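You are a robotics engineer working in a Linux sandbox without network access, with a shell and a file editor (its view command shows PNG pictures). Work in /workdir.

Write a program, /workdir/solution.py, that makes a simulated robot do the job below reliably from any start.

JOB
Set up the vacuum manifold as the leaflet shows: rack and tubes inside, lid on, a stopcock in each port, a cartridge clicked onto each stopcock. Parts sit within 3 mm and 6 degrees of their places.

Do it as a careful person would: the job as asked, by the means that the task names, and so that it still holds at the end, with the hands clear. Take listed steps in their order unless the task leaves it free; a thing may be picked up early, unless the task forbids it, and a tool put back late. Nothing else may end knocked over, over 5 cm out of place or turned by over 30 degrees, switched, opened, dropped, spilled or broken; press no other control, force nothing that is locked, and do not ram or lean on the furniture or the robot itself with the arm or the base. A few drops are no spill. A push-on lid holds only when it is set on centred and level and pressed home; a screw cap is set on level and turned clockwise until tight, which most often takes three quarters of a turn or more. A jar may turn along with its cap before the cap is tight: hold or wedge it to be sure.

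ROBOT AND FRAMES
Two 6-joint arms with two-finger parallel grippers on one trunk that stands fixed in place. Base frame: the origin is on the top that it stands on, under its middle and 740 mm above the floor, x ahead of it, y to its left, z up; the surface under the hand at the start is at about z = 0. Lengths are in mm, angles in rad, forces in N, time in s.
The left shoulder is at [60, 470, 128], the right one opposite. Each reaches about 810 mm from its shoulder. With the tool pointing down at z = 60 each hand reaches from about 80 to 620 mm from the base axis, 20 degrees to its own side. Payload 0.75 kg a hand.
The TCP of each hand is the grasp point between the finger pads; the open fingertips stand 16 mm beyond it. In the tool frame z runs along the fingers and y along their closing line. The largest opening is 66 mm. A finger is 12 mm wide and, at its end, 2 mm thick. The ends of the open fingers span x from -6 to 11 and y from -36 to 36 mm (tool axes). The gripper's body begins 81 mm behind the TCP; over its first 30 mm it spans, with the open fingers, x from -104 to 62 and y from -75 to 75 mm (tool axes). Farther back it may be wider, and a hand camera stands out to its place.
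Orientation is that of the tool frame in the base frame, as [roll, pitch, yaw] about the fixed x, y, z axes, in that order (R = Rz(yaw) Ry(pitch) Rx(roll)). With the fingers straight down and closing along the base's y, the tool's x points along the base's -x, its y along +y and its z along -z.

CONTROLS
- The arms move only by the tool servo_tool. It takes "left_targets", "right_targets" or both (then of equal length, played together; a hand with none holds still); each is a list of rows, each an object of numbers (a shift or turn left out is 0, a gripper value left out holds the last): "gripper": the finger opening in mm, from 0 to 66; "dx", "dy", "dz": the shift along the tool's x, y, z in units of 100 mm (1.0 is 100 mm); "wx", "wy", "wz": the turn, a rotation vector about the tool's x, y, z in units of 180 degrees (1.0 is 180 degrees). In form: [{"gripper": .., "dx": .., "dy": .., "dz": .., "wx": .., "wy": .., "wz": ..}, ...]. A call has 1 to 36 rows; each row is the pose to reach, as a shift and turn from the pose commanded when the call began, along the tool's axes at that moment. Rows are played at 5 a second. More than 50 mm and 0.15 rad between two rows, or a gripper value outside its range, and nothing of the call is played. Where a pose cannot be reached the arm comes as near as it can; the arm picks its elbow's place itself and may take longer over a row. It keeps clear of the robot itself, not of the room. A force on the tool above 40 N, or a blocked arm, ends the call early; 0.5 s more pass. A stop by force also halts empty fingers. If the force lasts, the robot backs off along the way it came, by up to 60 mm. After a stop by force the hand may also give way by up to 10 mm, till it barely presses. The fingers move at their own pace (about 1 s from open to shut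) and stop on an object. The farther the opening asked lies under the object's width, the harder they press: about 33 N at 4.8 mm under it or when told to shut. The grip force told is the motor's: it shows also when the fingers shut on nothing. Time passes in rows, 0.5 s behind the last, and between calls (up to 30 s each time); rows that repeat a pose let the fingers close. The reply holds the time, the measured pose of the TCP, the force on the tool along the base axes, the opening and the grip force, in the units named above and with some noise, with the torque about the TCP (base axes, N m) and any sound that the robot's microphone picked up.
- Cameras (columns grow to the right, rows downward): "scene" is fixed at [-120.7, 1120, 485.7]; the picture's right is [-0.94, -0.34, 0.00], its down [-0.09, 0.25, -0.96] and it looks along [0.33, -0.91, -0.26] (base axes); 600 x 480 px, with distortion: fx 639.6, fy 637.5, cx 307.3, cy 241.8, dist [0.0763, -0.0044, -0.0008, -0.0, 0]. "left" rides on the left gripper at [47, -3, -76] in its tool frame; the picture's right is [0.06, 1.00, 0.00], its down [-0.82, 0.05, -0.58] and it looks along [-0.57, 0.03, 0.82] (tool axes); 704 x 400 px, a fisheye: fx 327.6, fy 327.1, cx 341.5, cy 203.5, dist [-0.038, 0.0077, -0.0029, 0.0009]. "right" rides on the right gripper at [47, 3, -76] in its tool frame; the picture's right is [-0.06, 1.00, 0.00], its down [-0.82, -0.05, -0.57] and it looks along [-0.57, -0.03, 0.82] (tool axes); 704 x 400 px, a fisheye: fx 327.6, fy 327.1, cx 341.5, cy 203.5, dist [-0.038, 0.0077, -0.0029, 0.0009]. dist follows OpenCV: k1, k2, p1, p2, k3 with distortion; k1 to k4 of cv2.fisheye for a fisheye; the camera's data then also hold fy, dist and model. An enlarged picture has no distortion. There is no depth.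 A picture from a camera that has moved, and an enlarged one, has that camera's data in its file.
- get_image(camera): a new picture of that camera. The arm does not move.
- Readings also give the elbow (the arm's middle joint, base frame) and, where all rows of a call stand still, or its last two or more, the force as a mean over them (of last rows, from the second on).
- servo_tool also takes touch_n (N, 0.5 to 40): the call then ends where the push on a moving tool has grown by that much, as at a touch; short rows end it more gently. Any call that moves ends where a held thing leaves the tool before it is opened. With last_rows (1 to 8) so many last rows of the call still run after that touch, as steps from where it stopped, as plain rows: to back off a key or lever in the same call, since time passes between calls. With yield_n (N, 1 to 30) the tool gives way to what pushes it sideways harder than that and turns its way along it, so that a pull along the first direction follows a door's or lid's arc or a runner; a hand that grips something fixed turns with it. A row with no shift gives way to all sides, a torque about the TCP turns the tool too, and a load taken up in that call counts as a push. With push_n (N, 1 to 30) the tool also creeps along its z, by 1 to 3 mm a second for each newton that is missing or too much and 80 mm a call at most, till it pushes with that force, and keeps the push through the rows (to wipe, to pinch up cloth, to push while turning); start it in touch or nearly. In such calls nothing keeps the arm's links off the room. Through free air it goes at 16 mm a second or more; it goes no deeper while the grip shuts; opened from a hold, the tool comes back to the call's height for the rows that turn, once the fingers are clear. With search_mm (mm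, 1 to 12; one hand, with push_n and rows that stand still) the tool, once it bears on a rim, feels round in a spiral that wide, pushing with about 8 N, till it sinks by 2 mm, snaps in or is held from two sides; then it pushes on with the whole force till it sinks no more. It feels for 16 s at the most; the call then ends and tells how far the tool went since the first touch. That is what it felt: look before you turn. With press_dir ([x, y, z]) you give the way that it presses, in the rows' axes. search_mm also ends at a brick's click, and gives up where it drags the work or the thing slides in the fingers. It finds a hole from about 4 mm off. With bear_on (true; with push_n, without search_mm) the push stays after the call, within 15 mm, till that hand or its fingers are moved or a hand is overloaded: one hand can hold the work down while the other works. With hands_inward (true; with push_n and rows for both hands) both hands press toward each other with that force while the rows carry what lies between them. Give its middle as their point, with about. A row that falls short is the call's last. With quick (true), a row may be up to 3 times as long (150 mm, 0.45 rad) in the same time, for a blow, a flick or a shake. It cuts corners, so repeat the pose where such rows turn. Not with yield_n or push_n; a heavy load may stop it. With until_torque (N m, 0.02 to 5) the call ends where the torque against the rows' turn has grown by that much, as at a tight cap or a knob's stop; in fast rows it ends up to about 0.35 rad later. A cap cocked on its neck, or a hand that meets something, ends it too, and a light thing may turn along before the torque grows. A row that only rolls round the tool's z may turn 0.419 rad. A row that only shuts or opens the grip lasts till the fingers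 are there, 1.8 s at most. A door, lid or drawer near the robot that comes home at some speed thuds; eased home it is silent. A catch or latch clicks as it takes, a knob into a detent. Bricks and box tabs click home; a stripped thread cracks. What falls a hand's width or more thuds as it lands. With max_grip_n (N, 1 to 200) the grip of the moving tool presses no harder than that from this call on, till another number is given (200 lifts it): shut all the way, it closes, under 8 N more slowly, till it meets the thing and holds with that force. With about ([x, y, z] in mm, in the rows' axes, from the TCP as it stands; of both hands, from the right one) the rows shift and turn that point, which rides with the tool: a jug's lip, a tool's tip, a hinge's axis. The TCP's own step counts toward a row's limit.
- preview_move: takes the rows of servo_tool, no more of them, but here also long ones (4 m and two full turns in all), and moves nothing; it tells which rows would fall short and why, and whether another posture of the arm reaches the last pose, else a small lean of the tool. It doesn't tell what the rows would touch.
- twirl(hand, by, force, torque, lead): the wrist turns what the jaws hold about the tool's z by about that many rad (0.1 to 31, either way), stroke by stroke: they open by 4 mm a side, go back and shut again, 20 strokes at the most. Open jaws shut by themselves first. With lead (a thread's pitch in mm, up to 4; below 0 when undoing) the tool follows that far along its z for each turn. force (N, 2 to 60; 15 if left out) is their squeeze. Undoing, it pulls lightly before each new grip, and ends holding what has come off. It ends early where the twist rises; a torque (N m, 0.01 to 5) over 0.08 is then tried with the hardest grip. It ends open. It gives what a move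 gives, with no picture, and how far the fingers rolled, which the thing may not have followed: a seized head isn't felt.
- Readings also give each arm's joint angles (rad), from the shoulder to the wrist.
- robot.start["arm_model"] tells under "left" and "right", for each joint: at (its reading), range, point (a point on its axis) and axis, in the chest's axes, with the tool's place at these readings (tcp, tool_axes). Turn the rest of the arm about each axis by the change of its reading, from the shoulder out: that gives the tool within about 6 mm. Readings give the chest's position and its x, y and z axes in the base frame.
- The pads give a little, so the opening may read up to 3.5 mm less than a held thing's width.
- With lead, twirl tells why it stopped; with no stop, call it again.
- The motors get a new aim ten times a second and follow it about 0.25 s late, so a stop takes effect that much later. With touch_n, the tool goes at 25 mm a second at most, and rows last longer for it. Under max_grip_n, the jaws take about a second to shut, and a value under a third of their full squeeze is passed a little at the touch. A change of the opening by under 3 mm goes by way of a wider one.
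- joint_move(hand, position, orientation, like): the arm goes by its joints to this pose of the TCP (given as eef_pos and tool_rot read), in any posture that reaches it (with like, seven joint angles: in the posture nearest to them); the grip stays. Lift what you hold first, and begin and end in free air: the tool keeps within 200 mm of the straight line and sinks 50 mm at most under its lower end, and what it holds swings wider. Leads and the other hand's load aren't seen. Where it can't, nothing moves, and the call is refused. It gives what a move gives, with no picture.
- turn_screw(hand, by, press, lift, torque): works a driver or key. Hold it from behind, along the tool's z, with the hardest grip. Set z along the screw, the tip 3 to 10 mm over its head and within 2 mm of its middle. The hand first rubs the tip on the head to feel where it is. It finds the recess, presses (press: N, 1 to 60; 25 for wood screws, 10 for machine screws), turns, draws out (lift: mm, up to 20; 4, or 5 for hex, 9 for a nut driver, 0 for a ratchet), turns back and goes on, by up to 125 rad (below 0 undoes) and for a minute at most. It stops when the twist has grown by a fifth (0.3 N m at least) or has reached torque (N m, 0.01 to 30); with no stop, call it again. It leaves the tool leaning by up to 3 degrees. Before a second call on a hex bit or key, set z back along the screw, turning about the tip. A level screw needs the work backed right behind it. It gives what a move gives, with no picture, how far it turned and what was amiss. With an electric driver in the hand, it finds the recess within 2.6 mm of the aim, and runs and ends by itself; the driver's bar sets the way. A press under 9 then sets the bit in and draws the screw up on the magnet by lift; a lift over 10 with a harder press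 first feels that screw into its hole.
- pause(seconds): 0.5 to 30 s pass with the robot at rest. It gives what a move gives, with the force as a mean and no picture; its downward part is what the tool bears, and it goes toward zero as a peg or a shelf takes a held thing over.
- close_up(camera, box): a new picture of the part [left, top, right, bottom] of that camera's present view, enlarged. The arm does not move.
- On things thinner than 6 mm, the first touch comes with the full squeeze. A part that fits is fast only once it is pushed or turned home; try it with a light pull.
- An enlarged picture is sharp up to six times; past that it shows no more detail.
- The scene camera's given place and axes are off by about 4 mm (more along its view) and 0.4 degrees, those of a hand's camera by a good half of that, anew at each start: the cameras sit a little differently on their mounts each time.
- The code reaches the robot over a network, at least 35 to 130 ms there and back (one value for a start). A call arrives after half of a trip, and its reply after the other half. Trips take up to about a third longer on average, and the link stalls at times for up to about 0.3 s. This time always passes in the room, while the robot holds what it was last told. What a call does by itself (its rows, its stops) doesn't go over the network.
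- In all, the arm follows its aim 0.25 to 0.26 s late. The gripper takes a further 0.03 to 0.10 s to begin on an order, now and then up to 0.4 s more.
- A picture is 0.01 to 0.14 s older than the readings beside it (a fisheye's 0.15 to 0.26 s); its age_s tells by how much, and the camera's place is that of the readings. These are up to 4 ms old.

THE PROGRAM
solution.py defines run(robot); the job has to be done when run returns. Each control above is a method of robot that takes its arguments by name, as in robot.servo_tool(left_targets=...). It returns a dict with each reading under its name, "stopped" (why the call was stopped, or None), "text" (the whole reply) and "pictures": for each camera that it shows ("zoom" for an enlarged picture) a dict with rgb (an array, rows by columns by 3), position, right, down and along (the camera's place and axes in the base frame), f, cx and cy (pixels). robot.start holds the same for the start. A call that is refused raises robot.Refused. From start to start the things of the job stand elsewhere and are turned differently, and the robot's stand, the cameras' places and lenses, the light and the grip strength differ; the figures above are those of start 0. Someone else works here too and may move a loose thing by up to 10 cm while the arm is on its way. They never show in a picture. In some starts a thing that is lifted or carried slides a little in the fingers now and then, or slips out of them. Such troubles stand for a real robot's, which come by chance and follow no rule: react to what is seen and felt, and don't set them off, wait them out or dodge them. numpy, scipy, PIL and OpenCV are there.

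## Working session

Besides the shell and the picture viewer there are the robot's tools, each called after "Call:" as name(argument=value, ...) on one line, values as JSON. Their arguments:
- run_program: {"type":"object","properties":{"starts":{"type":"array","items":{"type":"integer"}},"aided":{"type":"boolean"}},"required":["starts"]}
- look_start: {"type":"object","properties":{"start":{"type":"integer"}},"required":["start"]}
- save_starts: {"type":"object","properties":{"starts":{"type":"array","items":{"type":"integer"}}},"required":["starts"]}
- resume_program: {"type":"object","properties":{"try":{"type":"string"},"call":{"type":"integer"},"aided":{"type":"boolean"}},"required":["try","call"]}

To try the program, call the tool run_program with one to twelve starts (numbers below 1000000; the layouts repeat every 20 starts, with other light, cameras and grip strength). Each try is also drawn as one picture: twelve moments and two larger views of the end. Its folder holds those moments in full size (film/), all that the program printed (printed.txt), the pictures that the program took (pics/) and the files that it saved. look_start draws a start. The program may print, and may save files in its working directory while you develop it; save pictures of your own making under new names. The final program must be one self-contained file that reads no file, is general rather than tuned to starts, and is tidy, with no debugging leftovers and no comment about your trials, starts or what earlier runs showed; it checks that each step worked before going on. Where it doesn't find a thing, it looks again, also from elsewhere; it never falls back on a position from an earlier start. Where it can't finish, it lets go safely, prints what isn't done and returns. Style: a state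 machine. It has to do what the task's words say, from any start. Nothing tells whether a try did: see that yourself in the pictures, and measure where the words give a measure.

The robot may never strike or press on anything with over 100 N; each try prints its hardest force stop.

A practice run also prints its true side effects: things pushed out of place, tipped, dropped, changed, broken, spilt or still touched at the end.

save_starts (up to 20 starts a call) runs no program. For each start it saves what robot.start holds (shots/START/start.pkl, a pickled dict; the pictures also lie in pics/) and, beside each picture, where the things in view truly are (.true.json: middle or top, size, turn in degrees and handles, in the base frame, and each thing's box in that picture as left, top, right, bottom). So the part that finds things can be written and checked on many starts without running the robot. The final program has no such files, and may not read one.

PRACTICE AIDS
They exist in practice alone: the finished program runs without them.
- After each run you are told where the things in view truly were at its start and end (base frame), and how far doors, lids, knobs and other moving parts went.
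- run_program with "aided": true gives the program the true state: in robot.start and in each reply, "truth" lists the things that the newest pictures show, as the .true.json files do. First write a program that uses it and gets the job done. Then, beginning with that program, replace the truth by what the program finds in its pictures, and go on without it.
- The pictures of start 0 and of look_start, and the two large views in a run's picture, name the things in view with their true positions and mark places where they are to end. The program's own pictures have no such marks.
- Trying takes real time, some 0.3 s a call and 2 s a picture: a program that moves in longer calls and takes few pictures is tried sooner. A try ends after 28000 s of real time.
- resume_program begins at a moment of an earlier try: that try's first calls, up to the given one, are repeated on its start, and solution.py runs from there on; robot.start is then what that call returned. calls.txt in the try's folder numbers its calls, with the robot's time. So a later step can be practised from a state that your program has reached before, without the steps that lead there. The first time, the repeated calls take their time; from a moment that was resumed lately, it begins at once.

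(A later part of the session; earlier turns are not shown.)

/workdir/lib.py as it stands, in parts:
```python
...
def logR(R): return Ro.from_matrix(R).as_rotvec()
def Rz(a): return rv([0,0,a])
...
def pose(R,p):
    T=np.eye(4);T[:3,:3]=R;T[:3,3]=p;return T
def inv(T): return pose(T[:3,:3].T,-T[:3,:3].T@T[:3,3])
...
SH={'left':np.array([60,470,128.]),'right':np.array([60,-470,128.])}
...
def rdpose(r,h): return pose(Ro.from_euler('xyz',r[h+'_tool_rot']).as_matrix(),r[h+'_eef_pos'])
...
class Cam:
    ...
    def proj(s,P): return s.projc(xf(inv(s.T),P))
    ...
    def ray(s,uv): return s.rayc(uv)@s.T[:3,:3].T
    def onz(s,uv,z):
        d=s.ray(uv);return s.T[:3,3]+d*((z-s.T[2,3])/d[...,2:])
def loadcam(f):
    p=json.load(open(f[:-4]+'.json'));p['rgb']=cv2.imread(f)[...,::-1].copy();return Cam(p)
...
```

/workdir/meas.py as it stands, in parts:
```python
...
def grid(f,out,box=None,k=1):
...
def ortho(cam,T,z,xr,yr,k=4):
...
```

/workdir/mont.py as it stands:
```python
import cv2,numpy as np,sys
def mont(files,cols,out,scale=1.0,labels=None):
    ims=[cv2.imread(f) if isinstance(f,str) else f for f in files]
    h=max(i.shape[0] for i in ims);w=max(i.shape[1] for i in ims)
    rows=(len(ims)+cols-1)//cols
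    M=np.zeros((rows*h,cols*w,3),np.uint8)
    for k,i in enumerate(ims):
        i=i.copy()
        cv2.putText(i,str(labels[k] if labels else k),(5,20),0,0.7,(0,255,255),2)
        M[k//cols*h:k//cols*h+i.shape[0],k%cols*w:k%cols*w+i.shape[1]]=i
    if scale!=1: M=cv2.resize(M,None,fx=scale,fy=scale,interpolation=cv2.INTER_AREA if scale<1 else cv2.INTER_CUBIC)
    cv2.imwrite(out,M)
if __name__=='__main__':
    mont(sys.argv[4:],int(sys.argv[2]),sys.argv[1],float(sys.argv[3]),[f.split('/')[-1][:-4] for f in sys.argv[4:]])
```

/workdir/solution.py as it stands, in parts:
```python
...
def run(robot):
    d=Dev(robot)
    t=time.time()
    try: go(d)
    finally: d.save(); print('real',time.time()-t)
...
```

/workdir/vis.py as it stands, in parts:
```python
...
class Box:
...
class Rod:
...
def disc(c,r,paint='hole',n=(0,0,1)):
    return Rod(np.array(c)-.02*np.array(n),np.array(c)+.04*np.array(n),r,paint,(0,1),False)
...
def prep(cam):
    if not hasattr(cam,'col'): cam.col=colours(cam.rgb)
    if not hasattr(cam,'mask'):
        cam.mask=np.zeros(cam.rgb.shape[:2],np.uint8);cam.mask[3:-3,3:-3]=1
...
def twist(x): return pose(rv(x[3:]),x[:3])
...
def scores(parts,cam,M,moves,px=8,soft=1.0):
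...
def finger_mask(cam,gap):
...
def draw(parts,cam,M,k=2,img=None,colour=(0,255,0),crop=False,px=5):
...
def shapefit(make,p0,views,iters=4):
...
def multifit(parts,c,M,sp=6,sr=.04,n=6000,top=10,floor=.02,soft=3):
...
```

View /workdir/v/a.png

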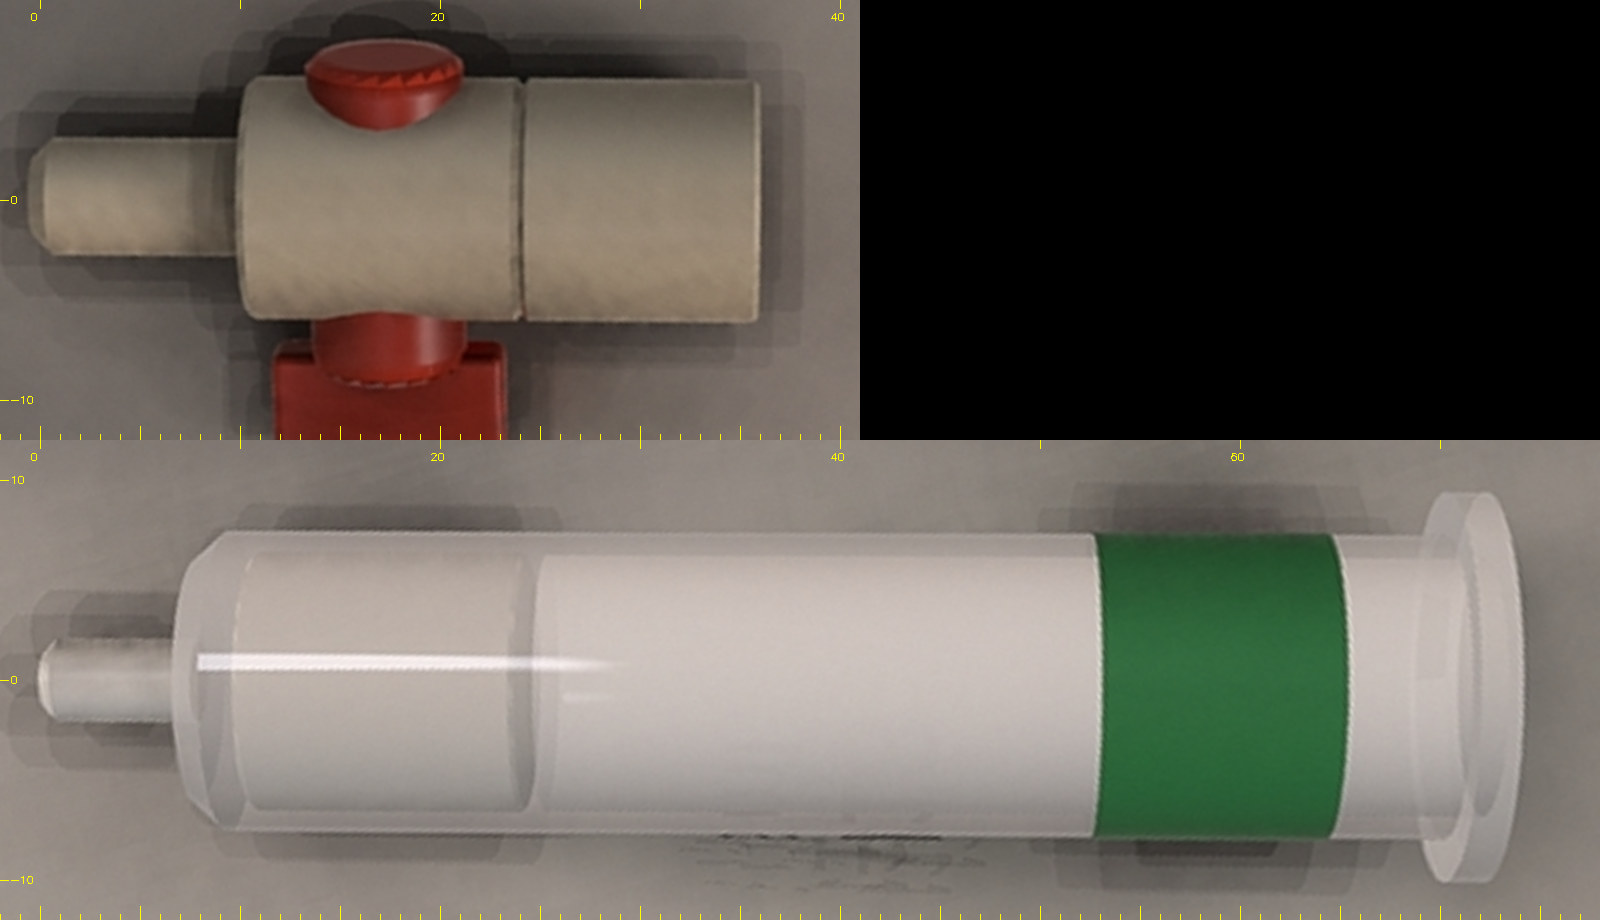

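```bash
cd /workdir && python3 - <<'E'
from meas import *
from mont import mont
a=ortho(loadcam('runs/009_start2/pics/003_zoom.png'),pose(Rz(-np.pi/2),[350,-280,0]),10,[-140,140],[-180,190],2)
b=ortho(loadcam('runs/009_start2/pics/004_zoom.png'),pose(Rz(-np.pi/2),[350,270,0]),10,[-140,140],[-180,190],2)
c=cv2.imread('runs/009_start2/pics/018_zoom.png')[100:600,100:600];d=cv2.imread('runs/010_start2/pics/062_zoom.png')[60:300,100:600]
g=lambda i:(255*(i/255.)**.6).astype(np.uint8)
M=np.zeros((740,1620,3),np.uint8);M[:,:560]=a;M[:,560:1120]=b;M[:500,1120:]=c;M[500:,1120:]=d
cv2.imwrite('v/a.png',g(M))
E
```

```text
(no output)
```

View /workdir/v/a.png

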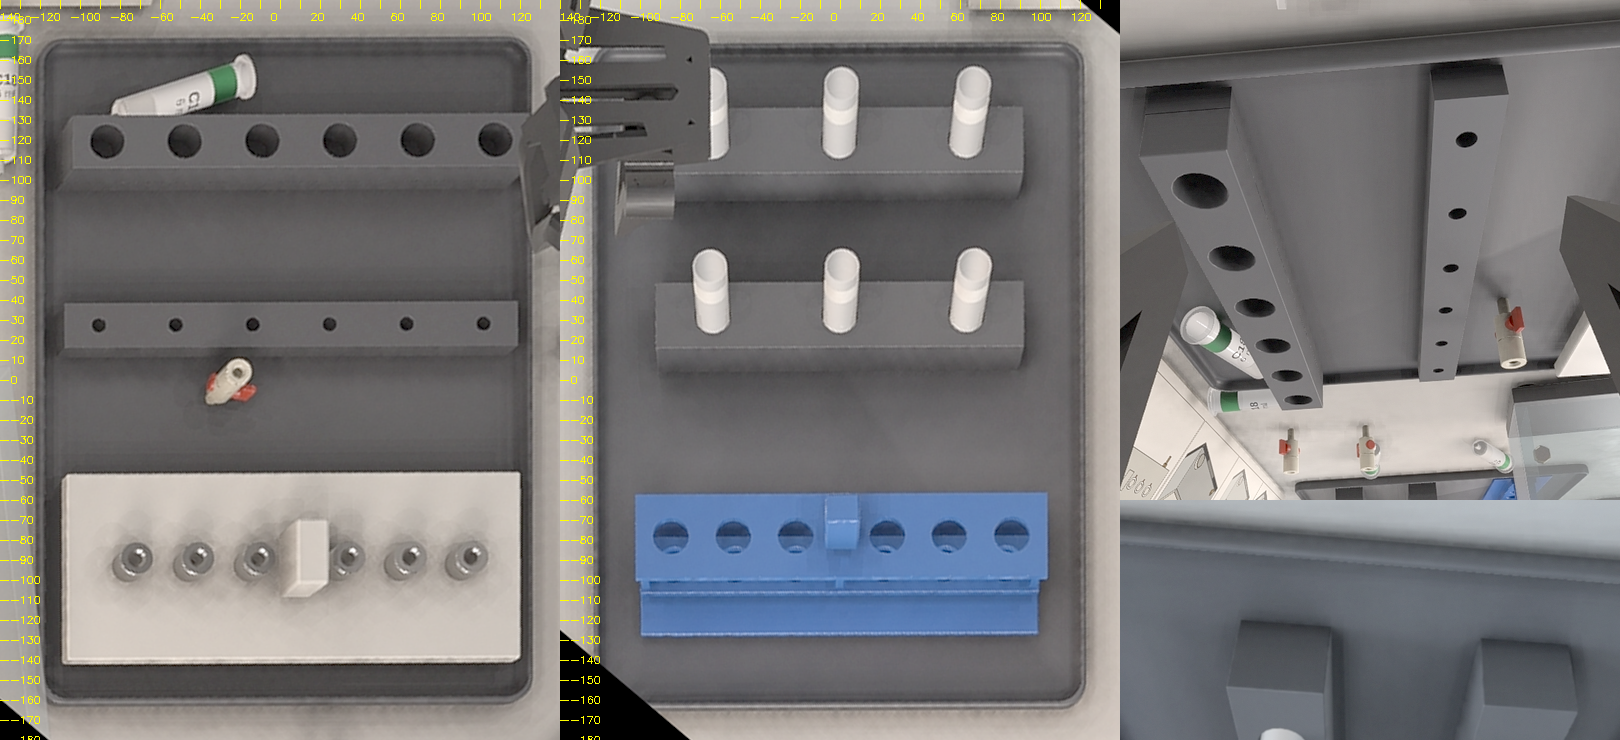

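```bash
cd /workdir && cat > an8.py <<'E'
from vis import *
from mont import mont
import sys
def rim(a,b,h): return [Box([-a,-b,0],[a,b,h],'dark',False)]
def rtray(a=165,b=122,h=7,x1=15,w1=11,h1=18,x2=100,w2=13,h2=36,l=112,p=38,r2=8.2):
    o=[Rod([s*a-s*3,-b+15,h],[s*a-s*3,b-15,h],3,'dark',(0,0)) for s in(-1,1)]+[Rod([-a+15,s*b-s*3,h],[a-15,s*b-s*3,h],3,'dark',(0,0)) for s in(-1,1)]
    o+=[Box([x1-w1,-l,4],[x1+w1,l,h1],'metal'),Box([x2-w2,-l,4],[x2+w2,l,h2],'metal')]
    return o+[disc([x,(i-2.5)*p,z],r) for i in range(6) for x,z,r in((x1,h1,3.2),(x2,h2,r2))]
def ltray(a=165,b=122,h=7,x1=15,x2=100,w=16,h1=40,l=90,zt=94,r=8):
    o=[Rod([s*a-s*3,-b+15,h],[s*a-s*3,b-15,h],3,'dark',(0,0)) for s in(-1,1)]+[Rod([-a+15,s*b-s*3,h],[a-15,s*b-s*3,h],3,'dark',(0,0)) for s in(-1,1)]
    o+=[Box([x-w,-l,4],[x+w,l,h1],'metal') for x in(x1,x2)]
    return o+[Rod([x,y,h1],[x,y,zt],r,'white') for x in(x1,x2) for y in(-62,0,62)]
ims=[]
for make,P,fs in((rtray,[350,-280,0],[('009',3,''),('009',12,'right'),('009',18,'right')]),(ltray,[350,270,0],[('009',4,''),('010',57,'left'),('010',62,'left'),('010',74,'left')])):
    views=[]
    for r,n,h in fs:
        c=loadcam(f'runs/{r}_start2/pics/{n:03d}_zoom.png');prep(c)
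        if h: c.hand=h;finger_mask(c,66)
        M=inv(c.T)@pose(np.eye(3),P)
        mv=np.array([twist([x,y,0,0,0,w]) for x in np.arange(-24,24,2) for y in np.arange(-24,24,2) for w in np.arange(-.08,.08,.01)])
        s=scores(make(),c,M,mv,soft=3,px=20);M=mv[s.argmax()]@M
        views.append([c,multifit(make(),c,M,3,.01,1500,5)])
    p=make.__defaults__
    for i in range(3): p,sd=shapefit(make,p,views,3)
    print(p,sd)
    for c,M in views: T=c.T@M;print(T[:3,3],np.degrees(logR(T[:3,:3])));c.rgb=(255*(c.rgb/255.)**.6).astype(np.uint8)
    ims+=[draw(make(*p),c,M,k=.75,px=7) for c,M in views[:3]]
mont(ims,3,'v/a.png')
E
python3 an8.py
```

```text
[173.96 129.87   9.23  18.19  11.79  20.95 107.68  13.78  34.73 117.37  39.98   8.65] [0.11 0.06 0.06 0.07 0.06 0.09 0.06 0.05 0.07 0.07 0.04 0.05]
[ 382.6  -308.84  -69.18] [-0.7   0.44 -0.02]
[ 353.66 -276.36  -27.68] [ 0.65 -0.5   0.72]
[ 345.57 -264.79  -10.23] [ 0.47 -0.6   0.19]
[165.54 123.2   10.68  16.81 101.5   15.38  40.36  90.05  99.22   8.02] [0.1  0.07 0.14 0.06 0.05 0.03 0.09 0.34 0.13 0.01]
[353.44 270.55   0.71] [-0.34  0.2   0.21]
[346.95 264.84  -5.54] [-0.61  1.12 -0.67]
[345.95 265.06  -4.67] [-1.77 -0.12 -0.51]
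[350.38 267.17  -7.04] [-0.45  0.42 -0.48]
```

View /workdir/v/a.png

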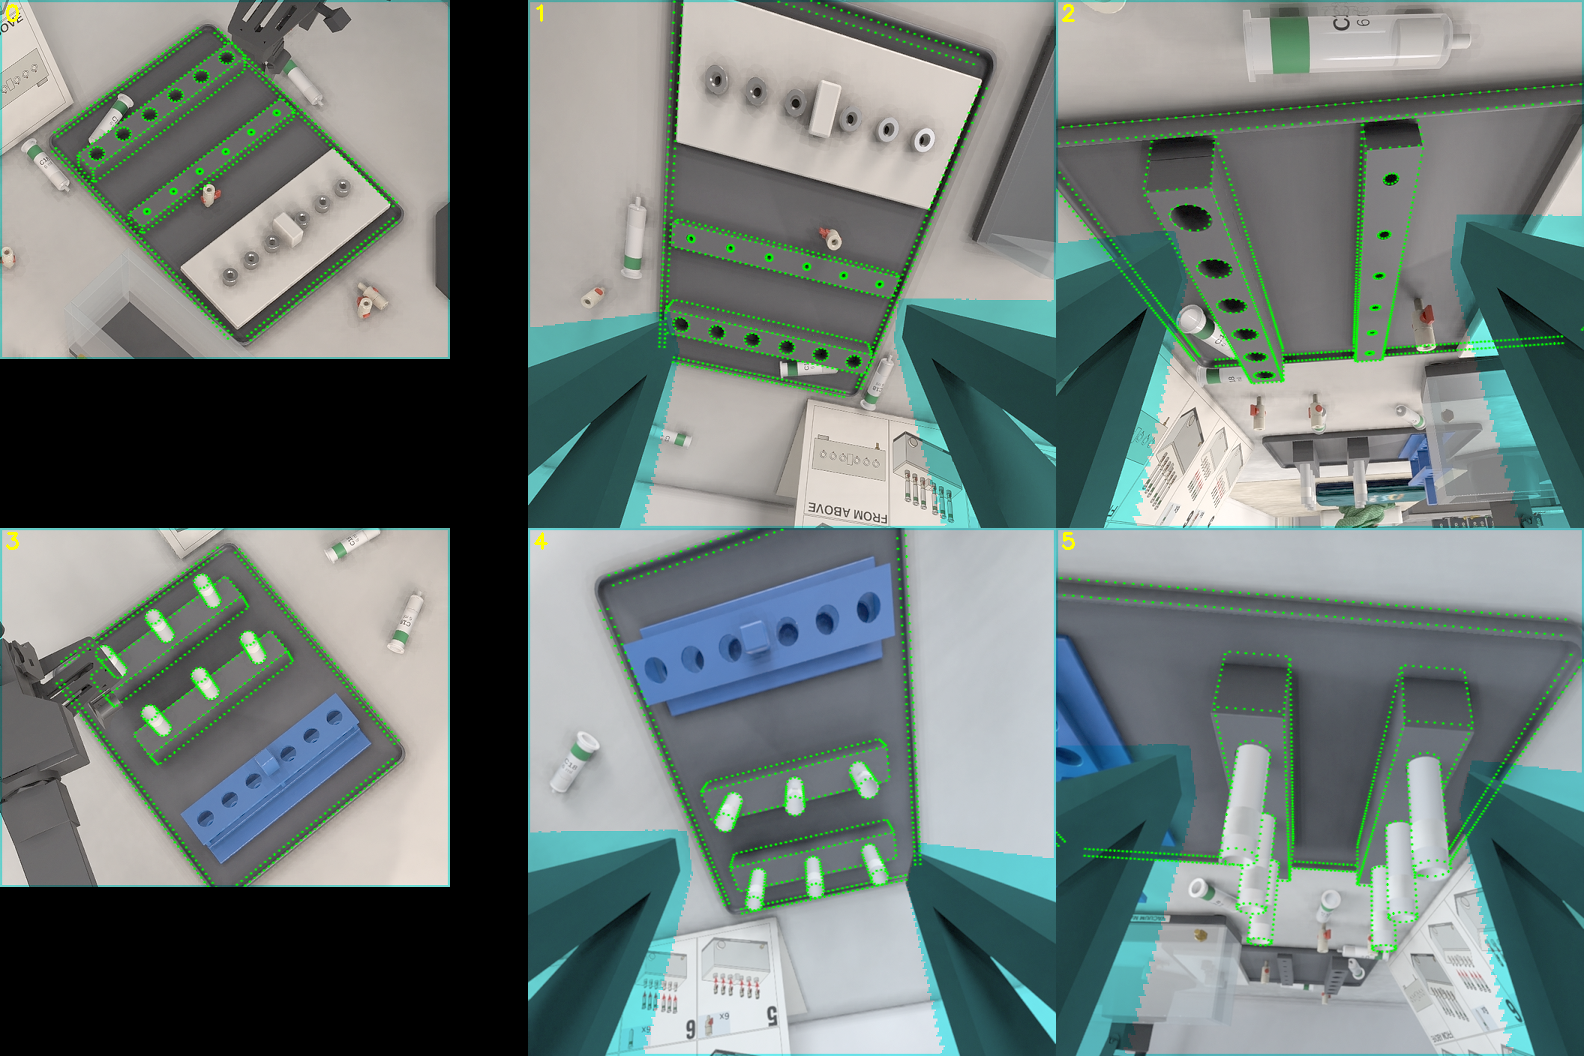

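```bash
cd /workdir && python3 - <<'E'
from meas import *
from mont import mont
grid('runs/009_start2/pics/005_zoom.png','v/b.png');grid('runs/009_start2/pics/023_zoom.png','v/c.png',[120,140,560,560]);grid('runs/009_start2/pics/029_zoom.png','v/d.png',[80,90,500,550]);grid('runs/010_start2/pics/086_zoom.png','v/e.png',[160,150,480,704],1)
grid('runs/010_start2/pics/043_zoom.png','v/f.png',[0,280,704,704]);grid('runs/009_start2/pics/006_zoom.png','v/g.png',[200,80,600,400])
M=np.zeros((1040,1470,3),np.uint8)
for f,x,y in(('b',0,0),('c',600,0),('d',1040,0),('e',0,480),('f',330,480),('g',1040,480)):
    i=cv2.imread(f'v/{f}.png');M[y:y+i.shape[0],x:x+i.shape[1]]=i
cv2.imwrite('v/a.png',M)
E
```

```text
(no output)
```

View /workdir/v/a.png

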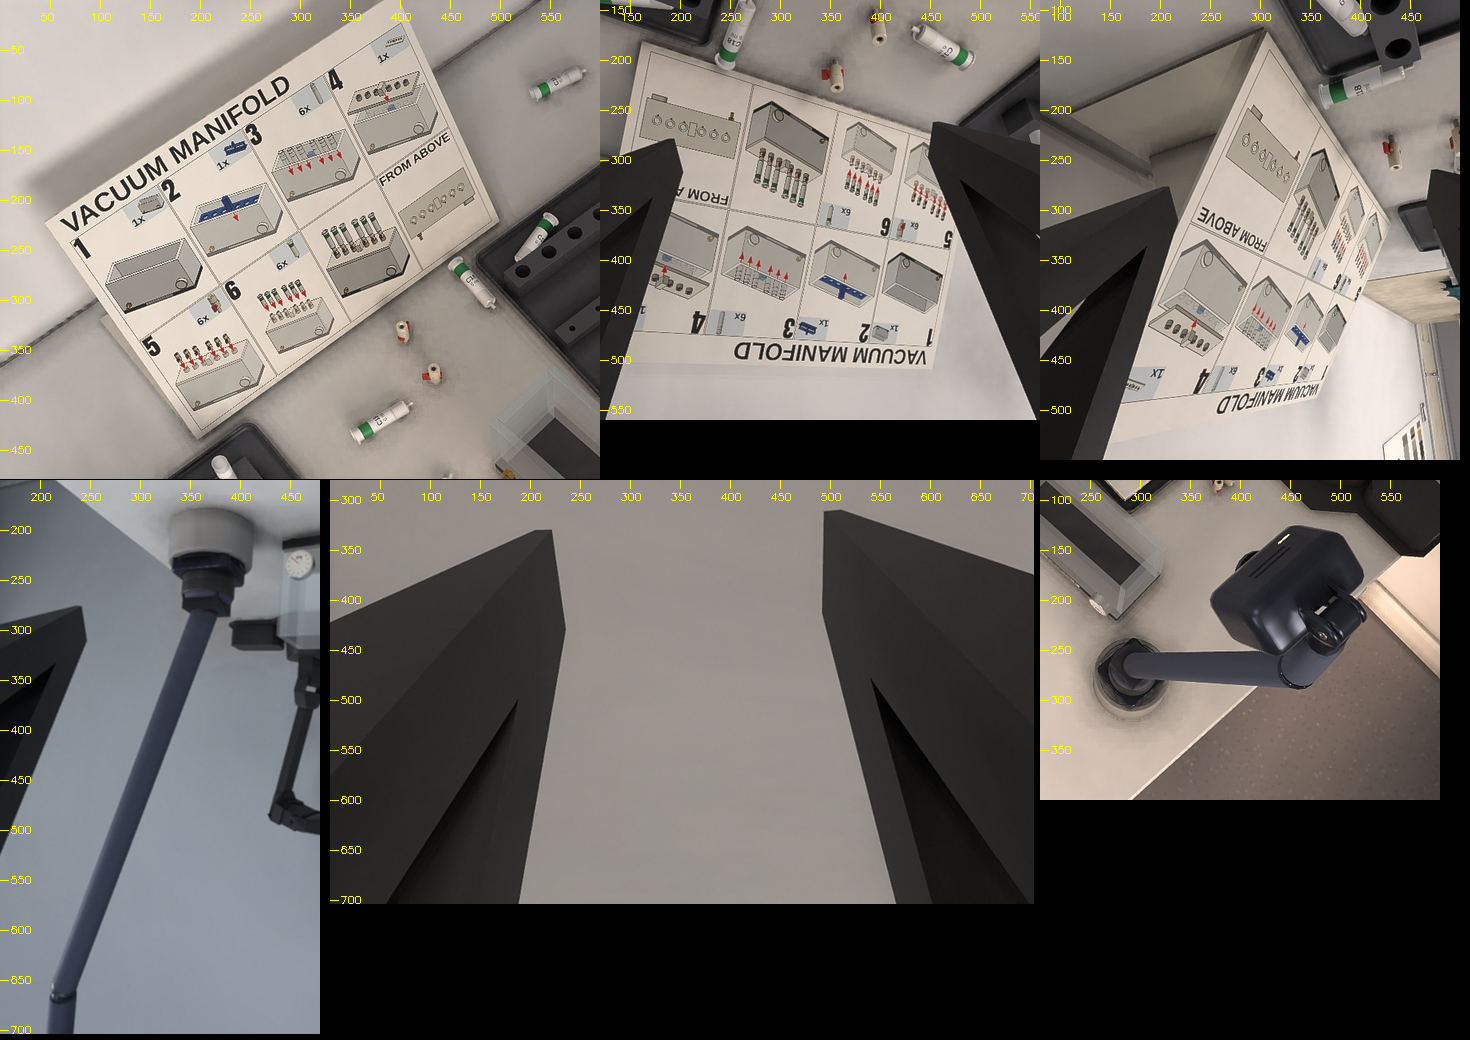

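```bash
cd /workdir && python3 - <<'E'
from meas import *
c=loadcam('runs/009_start2/pics/005_zoom.png')
A=c.onz([199,438],1);B=c.onz([499,222],1);print(A,B,np.linalg.norm(A-B))
def ony(c,uv,y):
    d=c.ray(uv);return c.T[:3,3]+d*(y-c.T[1,3])/d[1]
def tri(cs):
    H=0;b=0
    for c,uv in cs:
        d=c.ray(uv);P=np.eye(3)-np.outer(d,d);H=H+P;b=b+P@c.T[:3,3]
    X=np.linalg.solve(H,b);return X,[c.proj(X)-uv for c,uv in cs]
c2=loadcam('runs/009_start2/pics/023_zoom.png');c3=loadcam('runs/009_start2/pics/029_zoom.png')
print(tri([(c,[45,222]),(c2,[453,509])]),tri([(c,[499,222]),(c2,[162,180]),(c3,[306,121])]),tri([(c,[236,204]),(c2,[362,430]),(c3,[338,426])]))
print(c3.onz([113,197],0),c.onz([101,317],0))
c4=loadcam('runs/010_start2/pics/086_zoom.png');c5=loadcam('runs/009_start2/pics/006_zoom.png')
for uv in([370,190],[360,285],[225,660],[330,210],[370,240]): print(ony(c4,uv,0))
print(tri([(c4,[225,660]),(c5,[455,272])]))
for t in(25,):
  T=pose(np.c_[[0,-1,0],[np.sin(np.radians(t)),0,np.cos(np.radians(t))],[-np.cos(np.radians(t)),0,np.sin(np.radians(t))]],(A+B)/2)
import pickle
for s in range(0,20,4):
    d=pickle.load(open(f'shots/{s}/start.pkl','rb'))
    if s==0: print(d['arm_model']['right'])
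    print([ (np.round((inv(rdpose(d,h))@Cam(d['pictures'][h]).T)[:3,3],1),np.round(logR((inv(rdpose(d,h))@Cam(d['pictures'][h]).T)[:3,:3])*57.3,1)) for h in SH],d['chest position'])
E
```

```text
[539.95 203.19   1.  ] [ 541.   -216.73    1.  ] 419.9232337050685
(array([683.33, 209.56, 265.31]), [array([-0.15,  5.93]), array([-3.39,  2.43])]) (array([ 532.78, -213.05,    7.06]), [array([1.78, 3.73]), array([-0.63,  4.14]), array([-2.46, -0.47])]) (array([632.48,  43.49, 187.63]), [array([-0.1 ,  5.47]), array([-3.21,  2.62]), array([-0.63,  0.16])])
[ 719.33 -210.71    0.  ] [734.41 203.54   0.  ]
[-6.21  0.   -4.92]
[-11.75   0.   109.74]
[-167.57    0.    581.84]
[-59.13   0.    13.14]
[-2.31  0.   56.35]
(array([-159.19,    5.3 ,  576.47]), [array([2.45, 0.39]), array([0.63, 3.62])])
{'at': [0.66567, -0.04084, 0.0, 1.52821, 0.00087, 1.67464, 0.66323], 'range': [[-3.05433, 3.05433], [-1.81514, 1.22173], [0.0, 0.0], [0.03491, 3.10669], [-3.05433, 3.05433], [-1.8326, 2.19911], [-3.05433, 3.05433]], 'point': [[60.0, -470.0, -48.0], [60.0, -470.0, 0.0], [60.0, -470.0, 0.0], [97.1, -440.8, 302.2], [253.9, -317.7, 318.9], [332.3, -256.2, 327.2], [330.5, -257.4, 222.5]], 'axis': [[0.0, 0.0, 1.0], [-0.6176, 0.7865, 0.0], [0.0, 0.0, 0.0], [-0.6176, 0.7865, 0.0], [0.7837, 0.6155, 0.0834], [-0.6177, 0.7864, 0.0009], [-0.0166, -0.0119, -0.9998]], 'slides': [False, False, False, False, False, False, False], 'tcp': [329.0, -258.6, 127.5], 'tool_axes': [[-0.9999, -0.0017, 0.0158], [-0.0019, 0.9999, -0.0119], [-0.0158, -0.0119, -0.9998]]}
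[(array([ 47. ,  -3. , -75.6]), array([-28.1, -26.5,  83.6])), (array([ 47.5,   2.4, -75.3]), array([-27. , -28.5,  90.2]))] [-0.1, -0.1, 128.0]
[(array([ 47.2,  -3. , -75.7]), array([-28.1, -26.6,  83.7])), (array([ 47.4,   2.5, -75.1]), array([-27. , -28.6,  90.3]))] [-0.1, -0.1, 128.0]
[(array([ 46.7,  -2.8, -75.8]), array([-28.1, -26.3,  83.6])), (array([ 47.1,   2.4, -75.3]), array([-26.9, -28.5,  90.2]))] [0.1, -0.2, 128.0]
[(array([ 46.4,  -2.8, -75.4]), array([-28. , -26.5,  83.6])), (array([ 46.2,   2.2, -74.9]), array([-26.8, -28.5,  90.2]))] [0.1, 0.0, 127.9]
[(array([ 47. ,  -2.7, -75.5]), array([-28. , -26.5,  83.6])), (array([ 46.7,   3.4, -75.3]), array([-26.7, -28.5,  90.2]))] [0.1, 0.1, 128.0]
```

```bash
cd /workdir && sed -n 1,12p an4.py | cut -c1-330; python3 mont.py v/a.png 3 0.72 runs/007_start1/pics/{012,025,029,015,018,022}_zoom.png
```

```text
from vis import *
from mont import mont
R='runs/007_start1/pics/'
def rack(zb=3,zt0=52,zt1=56,xt=99,yt=18,tx=9,ty=6,rh=9,zm=16,yw=12,xw=99):
    return [Box([-99,-33,0],[99,33,zb],'blue'),Box([-xt,-yt,zt0],[xt,yt,zt1],'blue'),Box([-tx,-ty,zt1],[tx,ty,96],'blue'),Box([-xt,-yt,zm-4],[xt,yt,zm],'blue'),Box([-xw,-yw,zb],[-xw+4,yw,zt0],'blue'),Box([xw-4,-yw,zb],[xw,yw,zt0],'blue')]+[disc([x,0,z],rh,'blue') for x in PORTS for z in (zt1,zm)]
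def tank(zb=8,wi=36,li=102,zt=121,W=46,L=112):
    return [Box([-L,-W,0],[L,W,zb],'dark'),Box([-L,-W,zb],[L,W,zt],'glass'),Box([-li,-wi,zb],[li,wi,zt],'glass')]
if __name__=='__main__':
  V=[];T=pose(Rz(np.radians(-78)),[155,2,0])
  for f in ('015','018','022'):
    c=loadcam(R+f+'_zoom.png');c.hand='left';finger_mask(c,66);V.append([c,multifit(rack(),c,inv(c.T)@T,5,.02)])
  p,sd=shapefit(rack,[3,52,56,99,18,9,6,9,16,12,99],V,8);print(p,sd)
```

View /workdir/v/a.png

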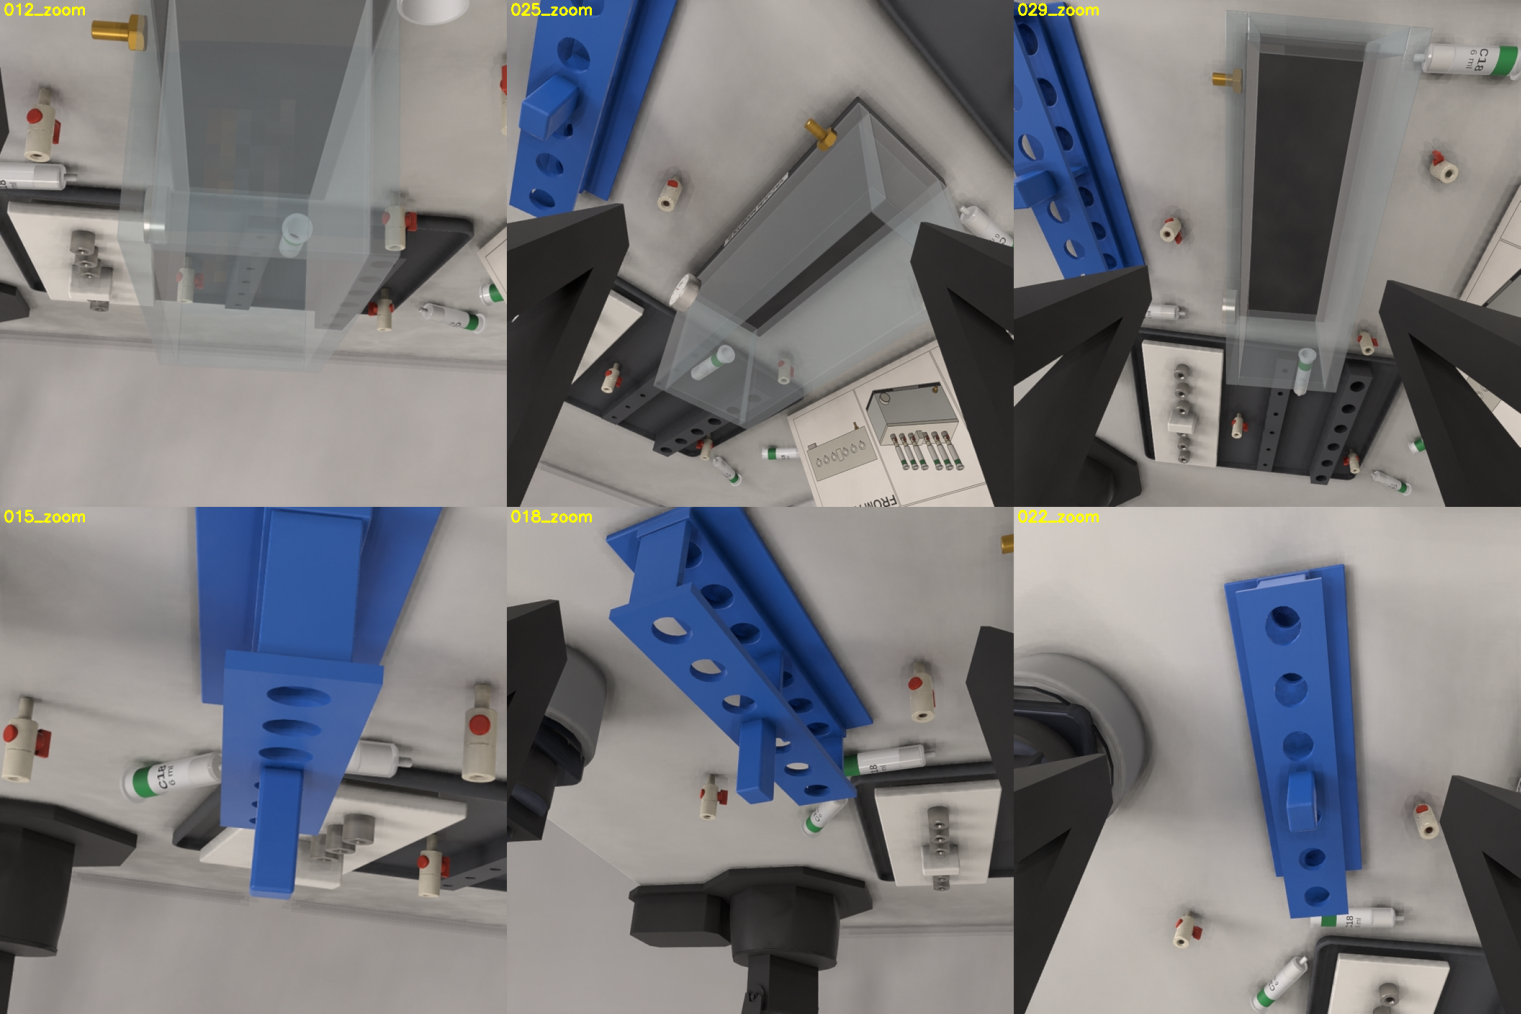

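```bash
mkdir -p /workdir/src && cd /workdir/src && cat > a_geo.py <<'E'
"""Sets up the vacuum manifold: rack, tubes, lid, stopcocks, cartridges, in that order.

Things are found by fitting the edges of simple solid models to hand-camera close-ups. One Kalman
filter holds their poses together with the arms' joint errors and the cameras' mounting errors.
A state machine (class Job) takes each part through look, grasp, carry, align, insert and check.
Lengths are in mm, angles in rad, forces in N.
"""
import itertools
from functools import lru_cache

import cv2
import numpy as np

DEG = np.pi / 180
X, Y, Z = np.eye(3)


class Trouble(Exception):
    """A step did not work."""


# ---------------------------------------------------------------- poses (single or stacked)

def norm(v):
    return np.linalg.norm(v, axis=-1)


def unit(v):
    v = np.asarray(v, float)
    return v / (norm(v)[..., None] + 1e-12)


def skew(v):
    return np.cross(np.eye(3), np.asarray(v, float)[..., None, :])


def pose(shift=(0, 0, 0), turn=(0, 0, 0)):
    """The pose with this origin and rotation vector."""
    shift, turn = np.broadcast_arrays(np.asarray(shift, float), np.asarray(turn, float))
    angle, k = norm(turn)[..., None, None], skew(unit(turn))
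    T = np.zeros(shift.shape[:-1] + (4, 4))
    T[..., :3, :3] = np.eye(3) + np.sin(angle) * k + (1 - np.cos(angle)) * k @ k
    T[..., :3, 3], T[..., 3, 3] = shift, 1
    return T


def turned(axis, angle):
    return pose(turn=np.multiply.outer(angle, axis))


def inverse(T):
    return np.linalg.inv(T)


def carry(T, points):
    return np.asarray(points, float) @ np.swapaxes(T[..., :3, :3], -1, -2) + T[..., None, :3, 3]


def place(T, point):
    return T[..., :3, :3] @ np.asarray(point, float) + T[..., :3, 3]


def nudged(T, step):
    """T shifted by step[:3] and turned about its own origin by step[3:], both in the outer axes."""
    step = np.asarray(step, float)
    out = pose(turn=step[..., 3:]) @ T
    out[..., :3, 3] = T[..., :3, 3] + step[..., :3]
    return out


def between(A, B):
    """The step that nudges A to B."""
    return np.r_[B[:3, 3] - A[:3, 3], cv2.Rodrigues(B[:3, :3] @ A[:3, :3].T)[0].ravel()]


def heading(v):
    return np.arctan2(v[..., 1], v[..., 0])


def grid(*axes):
    return np.array(list(itertools.product(*axes)), float)


def pointing(yaw, tilt):
    """The tool turned fingers down and back towards yaw; tilt > 0 swings the fingers that way."""
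    return turned(Z, yaw) @ turned(Y, np.pi - np.asarray(tilt))


# ---------------------------------------------------------------- solids

PAINT = {  # brightness, red - green, yellow - blue: against the table top
    'white': (.25, 0, 0), 'grey': (-.35, 0, 0), 'dark': (-.7, 0, 0), 'hole': (-1.2, 0, 0), 'glass': (0, 0, 0),
    'blue': (-.4, -.25, -.5), 'green': (-.5, -.45, .1), 'red': (-.4, .65, .37), 'cream': (0, .1, .25),
    'brass': (-.2, .25, .6)}


class Block:
    """A box, or with top = (x0, y0, x1, y1) a box that tapers to that rectangle."""

    def __init__(self, low, high, paint='dark', creases=True, top=None):
        self.paint, self.creases = paint, creases
        ends = [(low[0], low[1], high[0], high[1]), top or (low[0], low[1], high[0], high[1])]
        c = np.array([[[(ends[k][2 * i], ends[k][2 * j + 1], (low[2], high[2])[k]) for k in (0, 1)]
                       for j in (0, 1)] for i in (0, 1)], float)
        self.corners = c.reshape(-1, 3)
        faces = [np.take(c, side, axis) for axis in range(3) for side in (0, 1)]
        normals = unit([np.cross(f[1, 0] - f[0, 0], f[0, 1] - f[0, 0]) for f in faces])
        middles = np.array([f.mean((0, 1)) for f in faces])
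        self.normals = normals * np.sign(((middles - self.corners.mean(0)) * normals).sum(1))[:, None]
        self.levels = (middles * self.normals).sum(1)
        self.rims = [(np.take(np.take(c, j, b), i, a), 2 * a + i, 2 * b + j)
                     for a, b in ((0, 1), (0, 2), (1, 2)) for i in (0, 1) for j in (0, 1)]

    def edges(self, eye, step):
        """Runs of (points, tangents, outward directions) on the edges that face the eye."""
        facing = self.normals @ eye > self.levels
        for (a, b), f, g in self.rims:
            if self.paint == 'glass' or facing[f] != facing[g] or (facing[f] and self.creases):
                n = int(norm(b - a) / step + .7)
                along = (np.arange(n)[:, None] + .5) / max(n, 1)
                yield a + along * (b - a), unit(b - a) + 0 * along, self.normals[f] + self.normals[g] + 0 * along

    def hit(self, eye, rays, shrink):
        """Where eye + t * ray enters the solid."""
        slope = self.normals @ rays.T + 1e-12
        t = (self.levels - shrink - self.normals @ eye)[:, None] / slope
        enter, leave = np.where(slope < 0, t, -np.inf).max(0), np.where(slope > 0, t, np.inf).min(0)
        return np.where((enter < leave) & (leave > 0), enter, np.inf)

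    def distance(self, points):
        out = self.normals @ points.T - self.levels[:, None]
        out = np.maximum(out[0::2], out[1::2])
        return np.sqrt((np.maximum(out, 0) ** 2).sum(0)) + np.minimum(out.max(0), 0)


class Rod:
    """A cylinder from a to b; ends tells which of its two circles show as edges."""

    def __init__(self, a, b, radius, paint='dark', ends=(True, True)):
        self.a, self.b, self.radius, self.paint, self.ends = np.array(a, float), np.array(b, float), radius, paint, ends
        self.length, self.axis = norm(self.b - self.a), unit(self.b - self.a)
        u = unit(np.cross(self.axis, Y if abs(self.axis[1]) < .9 else X))
        self.across = np.array([u, np.cross(self.axis, u)])
        self.corners = np.concatenate([end + radius * self.ring(8) for end in (self.a, self.b)])

    def ring(self, n):
        angle = (np.arange(n) + .5) * 2 * np.pi / n
        return np.c_[np.cos(angle), np.sin(angle)] @ self.across

    def edges(self, eye, step):
        ring, flat = self.ring(max(int(2 * np.pi * self.radius / step), 4)), self.length < .1
        for end, out, shows in zip((self.a, self.b), (-self.axis, self.axis), self.ends):
            if shows:
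                seen = ring[((ring @ (eye - end) > self.radius) & (not flat)) | (out @ (eye - end) > 0)]
                yield end + self.radius * seen, np.cross(self.axis, seen), seen + out * (not flat)
        aside = (eye - self.a) @ self.across.T @ self.across
        if not flat and norm(aside) > self.radius:
            n, cos = int(self.length / step + .7), self.radius / norm(aside)
            along = (np.arange(n)[:, None] + .5) / max(n, 1)
            for side in (-1, 1):
                out = unit(aside) * cos + side * np.cross(self.axis, unit(aside)) * np.sqrt(1 - cos * cos)
                yield self.a + self.radius * out + along * (self.b - self.a), self.axis + 0 * along, out + 0 * along

    def hit(self, eye, rays, shrink):
        start, aside, slope = self.across @ (eye - self.a), rays @ self.across.T, rays @ self.axis + 1e-12
        a, b = (aside * aside).sum(1) + 1e-12, aside @ start
        square = b * b - a * (start @ start - (self.radius - shrink) ** 2)
        root, inset = np.sqrt(np.maximum(square, 0)), min(shrink, self.length / 3)
        caps = (np.array([[inset], [self.length - inset]]) - self.axis @ (eye - self.a)) / slope
        enter, leave = np.maximum((-b - root) / a, caps.min(0)), np.minimum((-b + root) / a, caps.max(0))
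        return np.where((square > 0) & (enter < leave) & (leave > 0), enter, np.inf)

    def distance(self, points):
        u, v, w = np.r_[self.across, [self.axis]] @ (points - self.a).T
        out, past = np.hypot(u, v) - self.radius, np.abs(w - self.length / 2) - self.length / 2
        return np.hypot(np.maximum(out, 0), np.maximum(past, 0)) + np.minimum(np.maximum(out, past), 0)


def slab(x, y, z0, z1, paint='dark', creases=True, at=(0, 0)):
    return Block((at[0] - x, at[1] - y, z0), (at[0] + x, at[1] + y, z1), paint, creases)


def post(radius, z0, z1, paint='dark', ends=(True, True), at=(0, 0)):
    return Rod((*at, z0), (*at, z1), radius, paint, ends)


def disc(radius, z, paint='hole', at=(0, 0)):
    return post(radius, z - .02, z + .04, paint, (False, True), at)


def first_hit(solids, eye, points, shrink=0.):
    """How far along each sight line to the points the first solid comes, and which one it is."""
    t = np.array([s.hit(eye, points - eye, shrink) if s.paint != 'glass' else np.full(len(points), np.inf)
                  for s in solids])
    return t.min(0), t.argmin(0)


def outline(solids, eye, step):
    """Visible edge points with their tangents, outward directions and the colour step going inward."""
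    runs = [(*run, np.full(len(run[0]), i)) for i, s in enumerate(solids) for run in s.edges(eye, step)]
    points, tangents, out, owner = (np.concatenate(column) for column in zip(*runs))
    side = unit(np.cross(tangents, points - eye))
    side *= np.where((side * out).sum(1) < 0, -1, 1)[:, None]
    seen = first_hit(solids, eye, points, .1)[0] > 1 - .15 / norm(points - eye)
    points, tangents, side, owner = points[seen], tangents[seen], side[seen], owner[seen]
    t, which = first_hit(solids, eye, np.r_[points - .3 * side, points + .3 * side])
    paints = np.array([PAINT[s.paint] for s in solids], float)
    inner, outer = np.split(np.where(np.isfinite(t)[:, None], paints[which], 0), 2)
    contrast = inner - outer
    contrast[norm(contrast[:, 1:]) > .2, 0] = 0
    return points, tangents, side, contrast
E
cat > /tmp/t.py <<'E'
exec(open('/workdir/src/a_geo.py').read())
print(skew([1,2,3])@[0,0,1],np.cross([1,2,3],[0,0,1]));print(pose([1,2,3],[0,0,.1]).round(3));print(pointing(0,0).round(2),pointing(0,.5).round(2)[:3,2])
b=slab(10,5,0,3);print(b.distance(np.array([[0,0,5.],[13,9,1],[0,0,1]])));print(len(outline([b,post(2,3,9,'red')],np.array([50,50,100.]),1)[0]))
E
python3 /tmp/t.py
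```

```text
[ 2. -1.  0.] [ 2 -1  0]
[[ 0.995 -0.1    0.     1.   ]
 [ 0.1    0.995  0.     2.   ]
 [ 0.     0.     1.     3.   ]
 [ 0.     0.     0.     1.   ]]
[[-1.  0.  0.  0.]
 [ 0.  1.  0.  0.]
 [-0.  0. -1.  0.]
 [ 0.  0.  0.  1.]] [ 0.48  0.   -0.88]
[ 2.  5. -1.]
126
```

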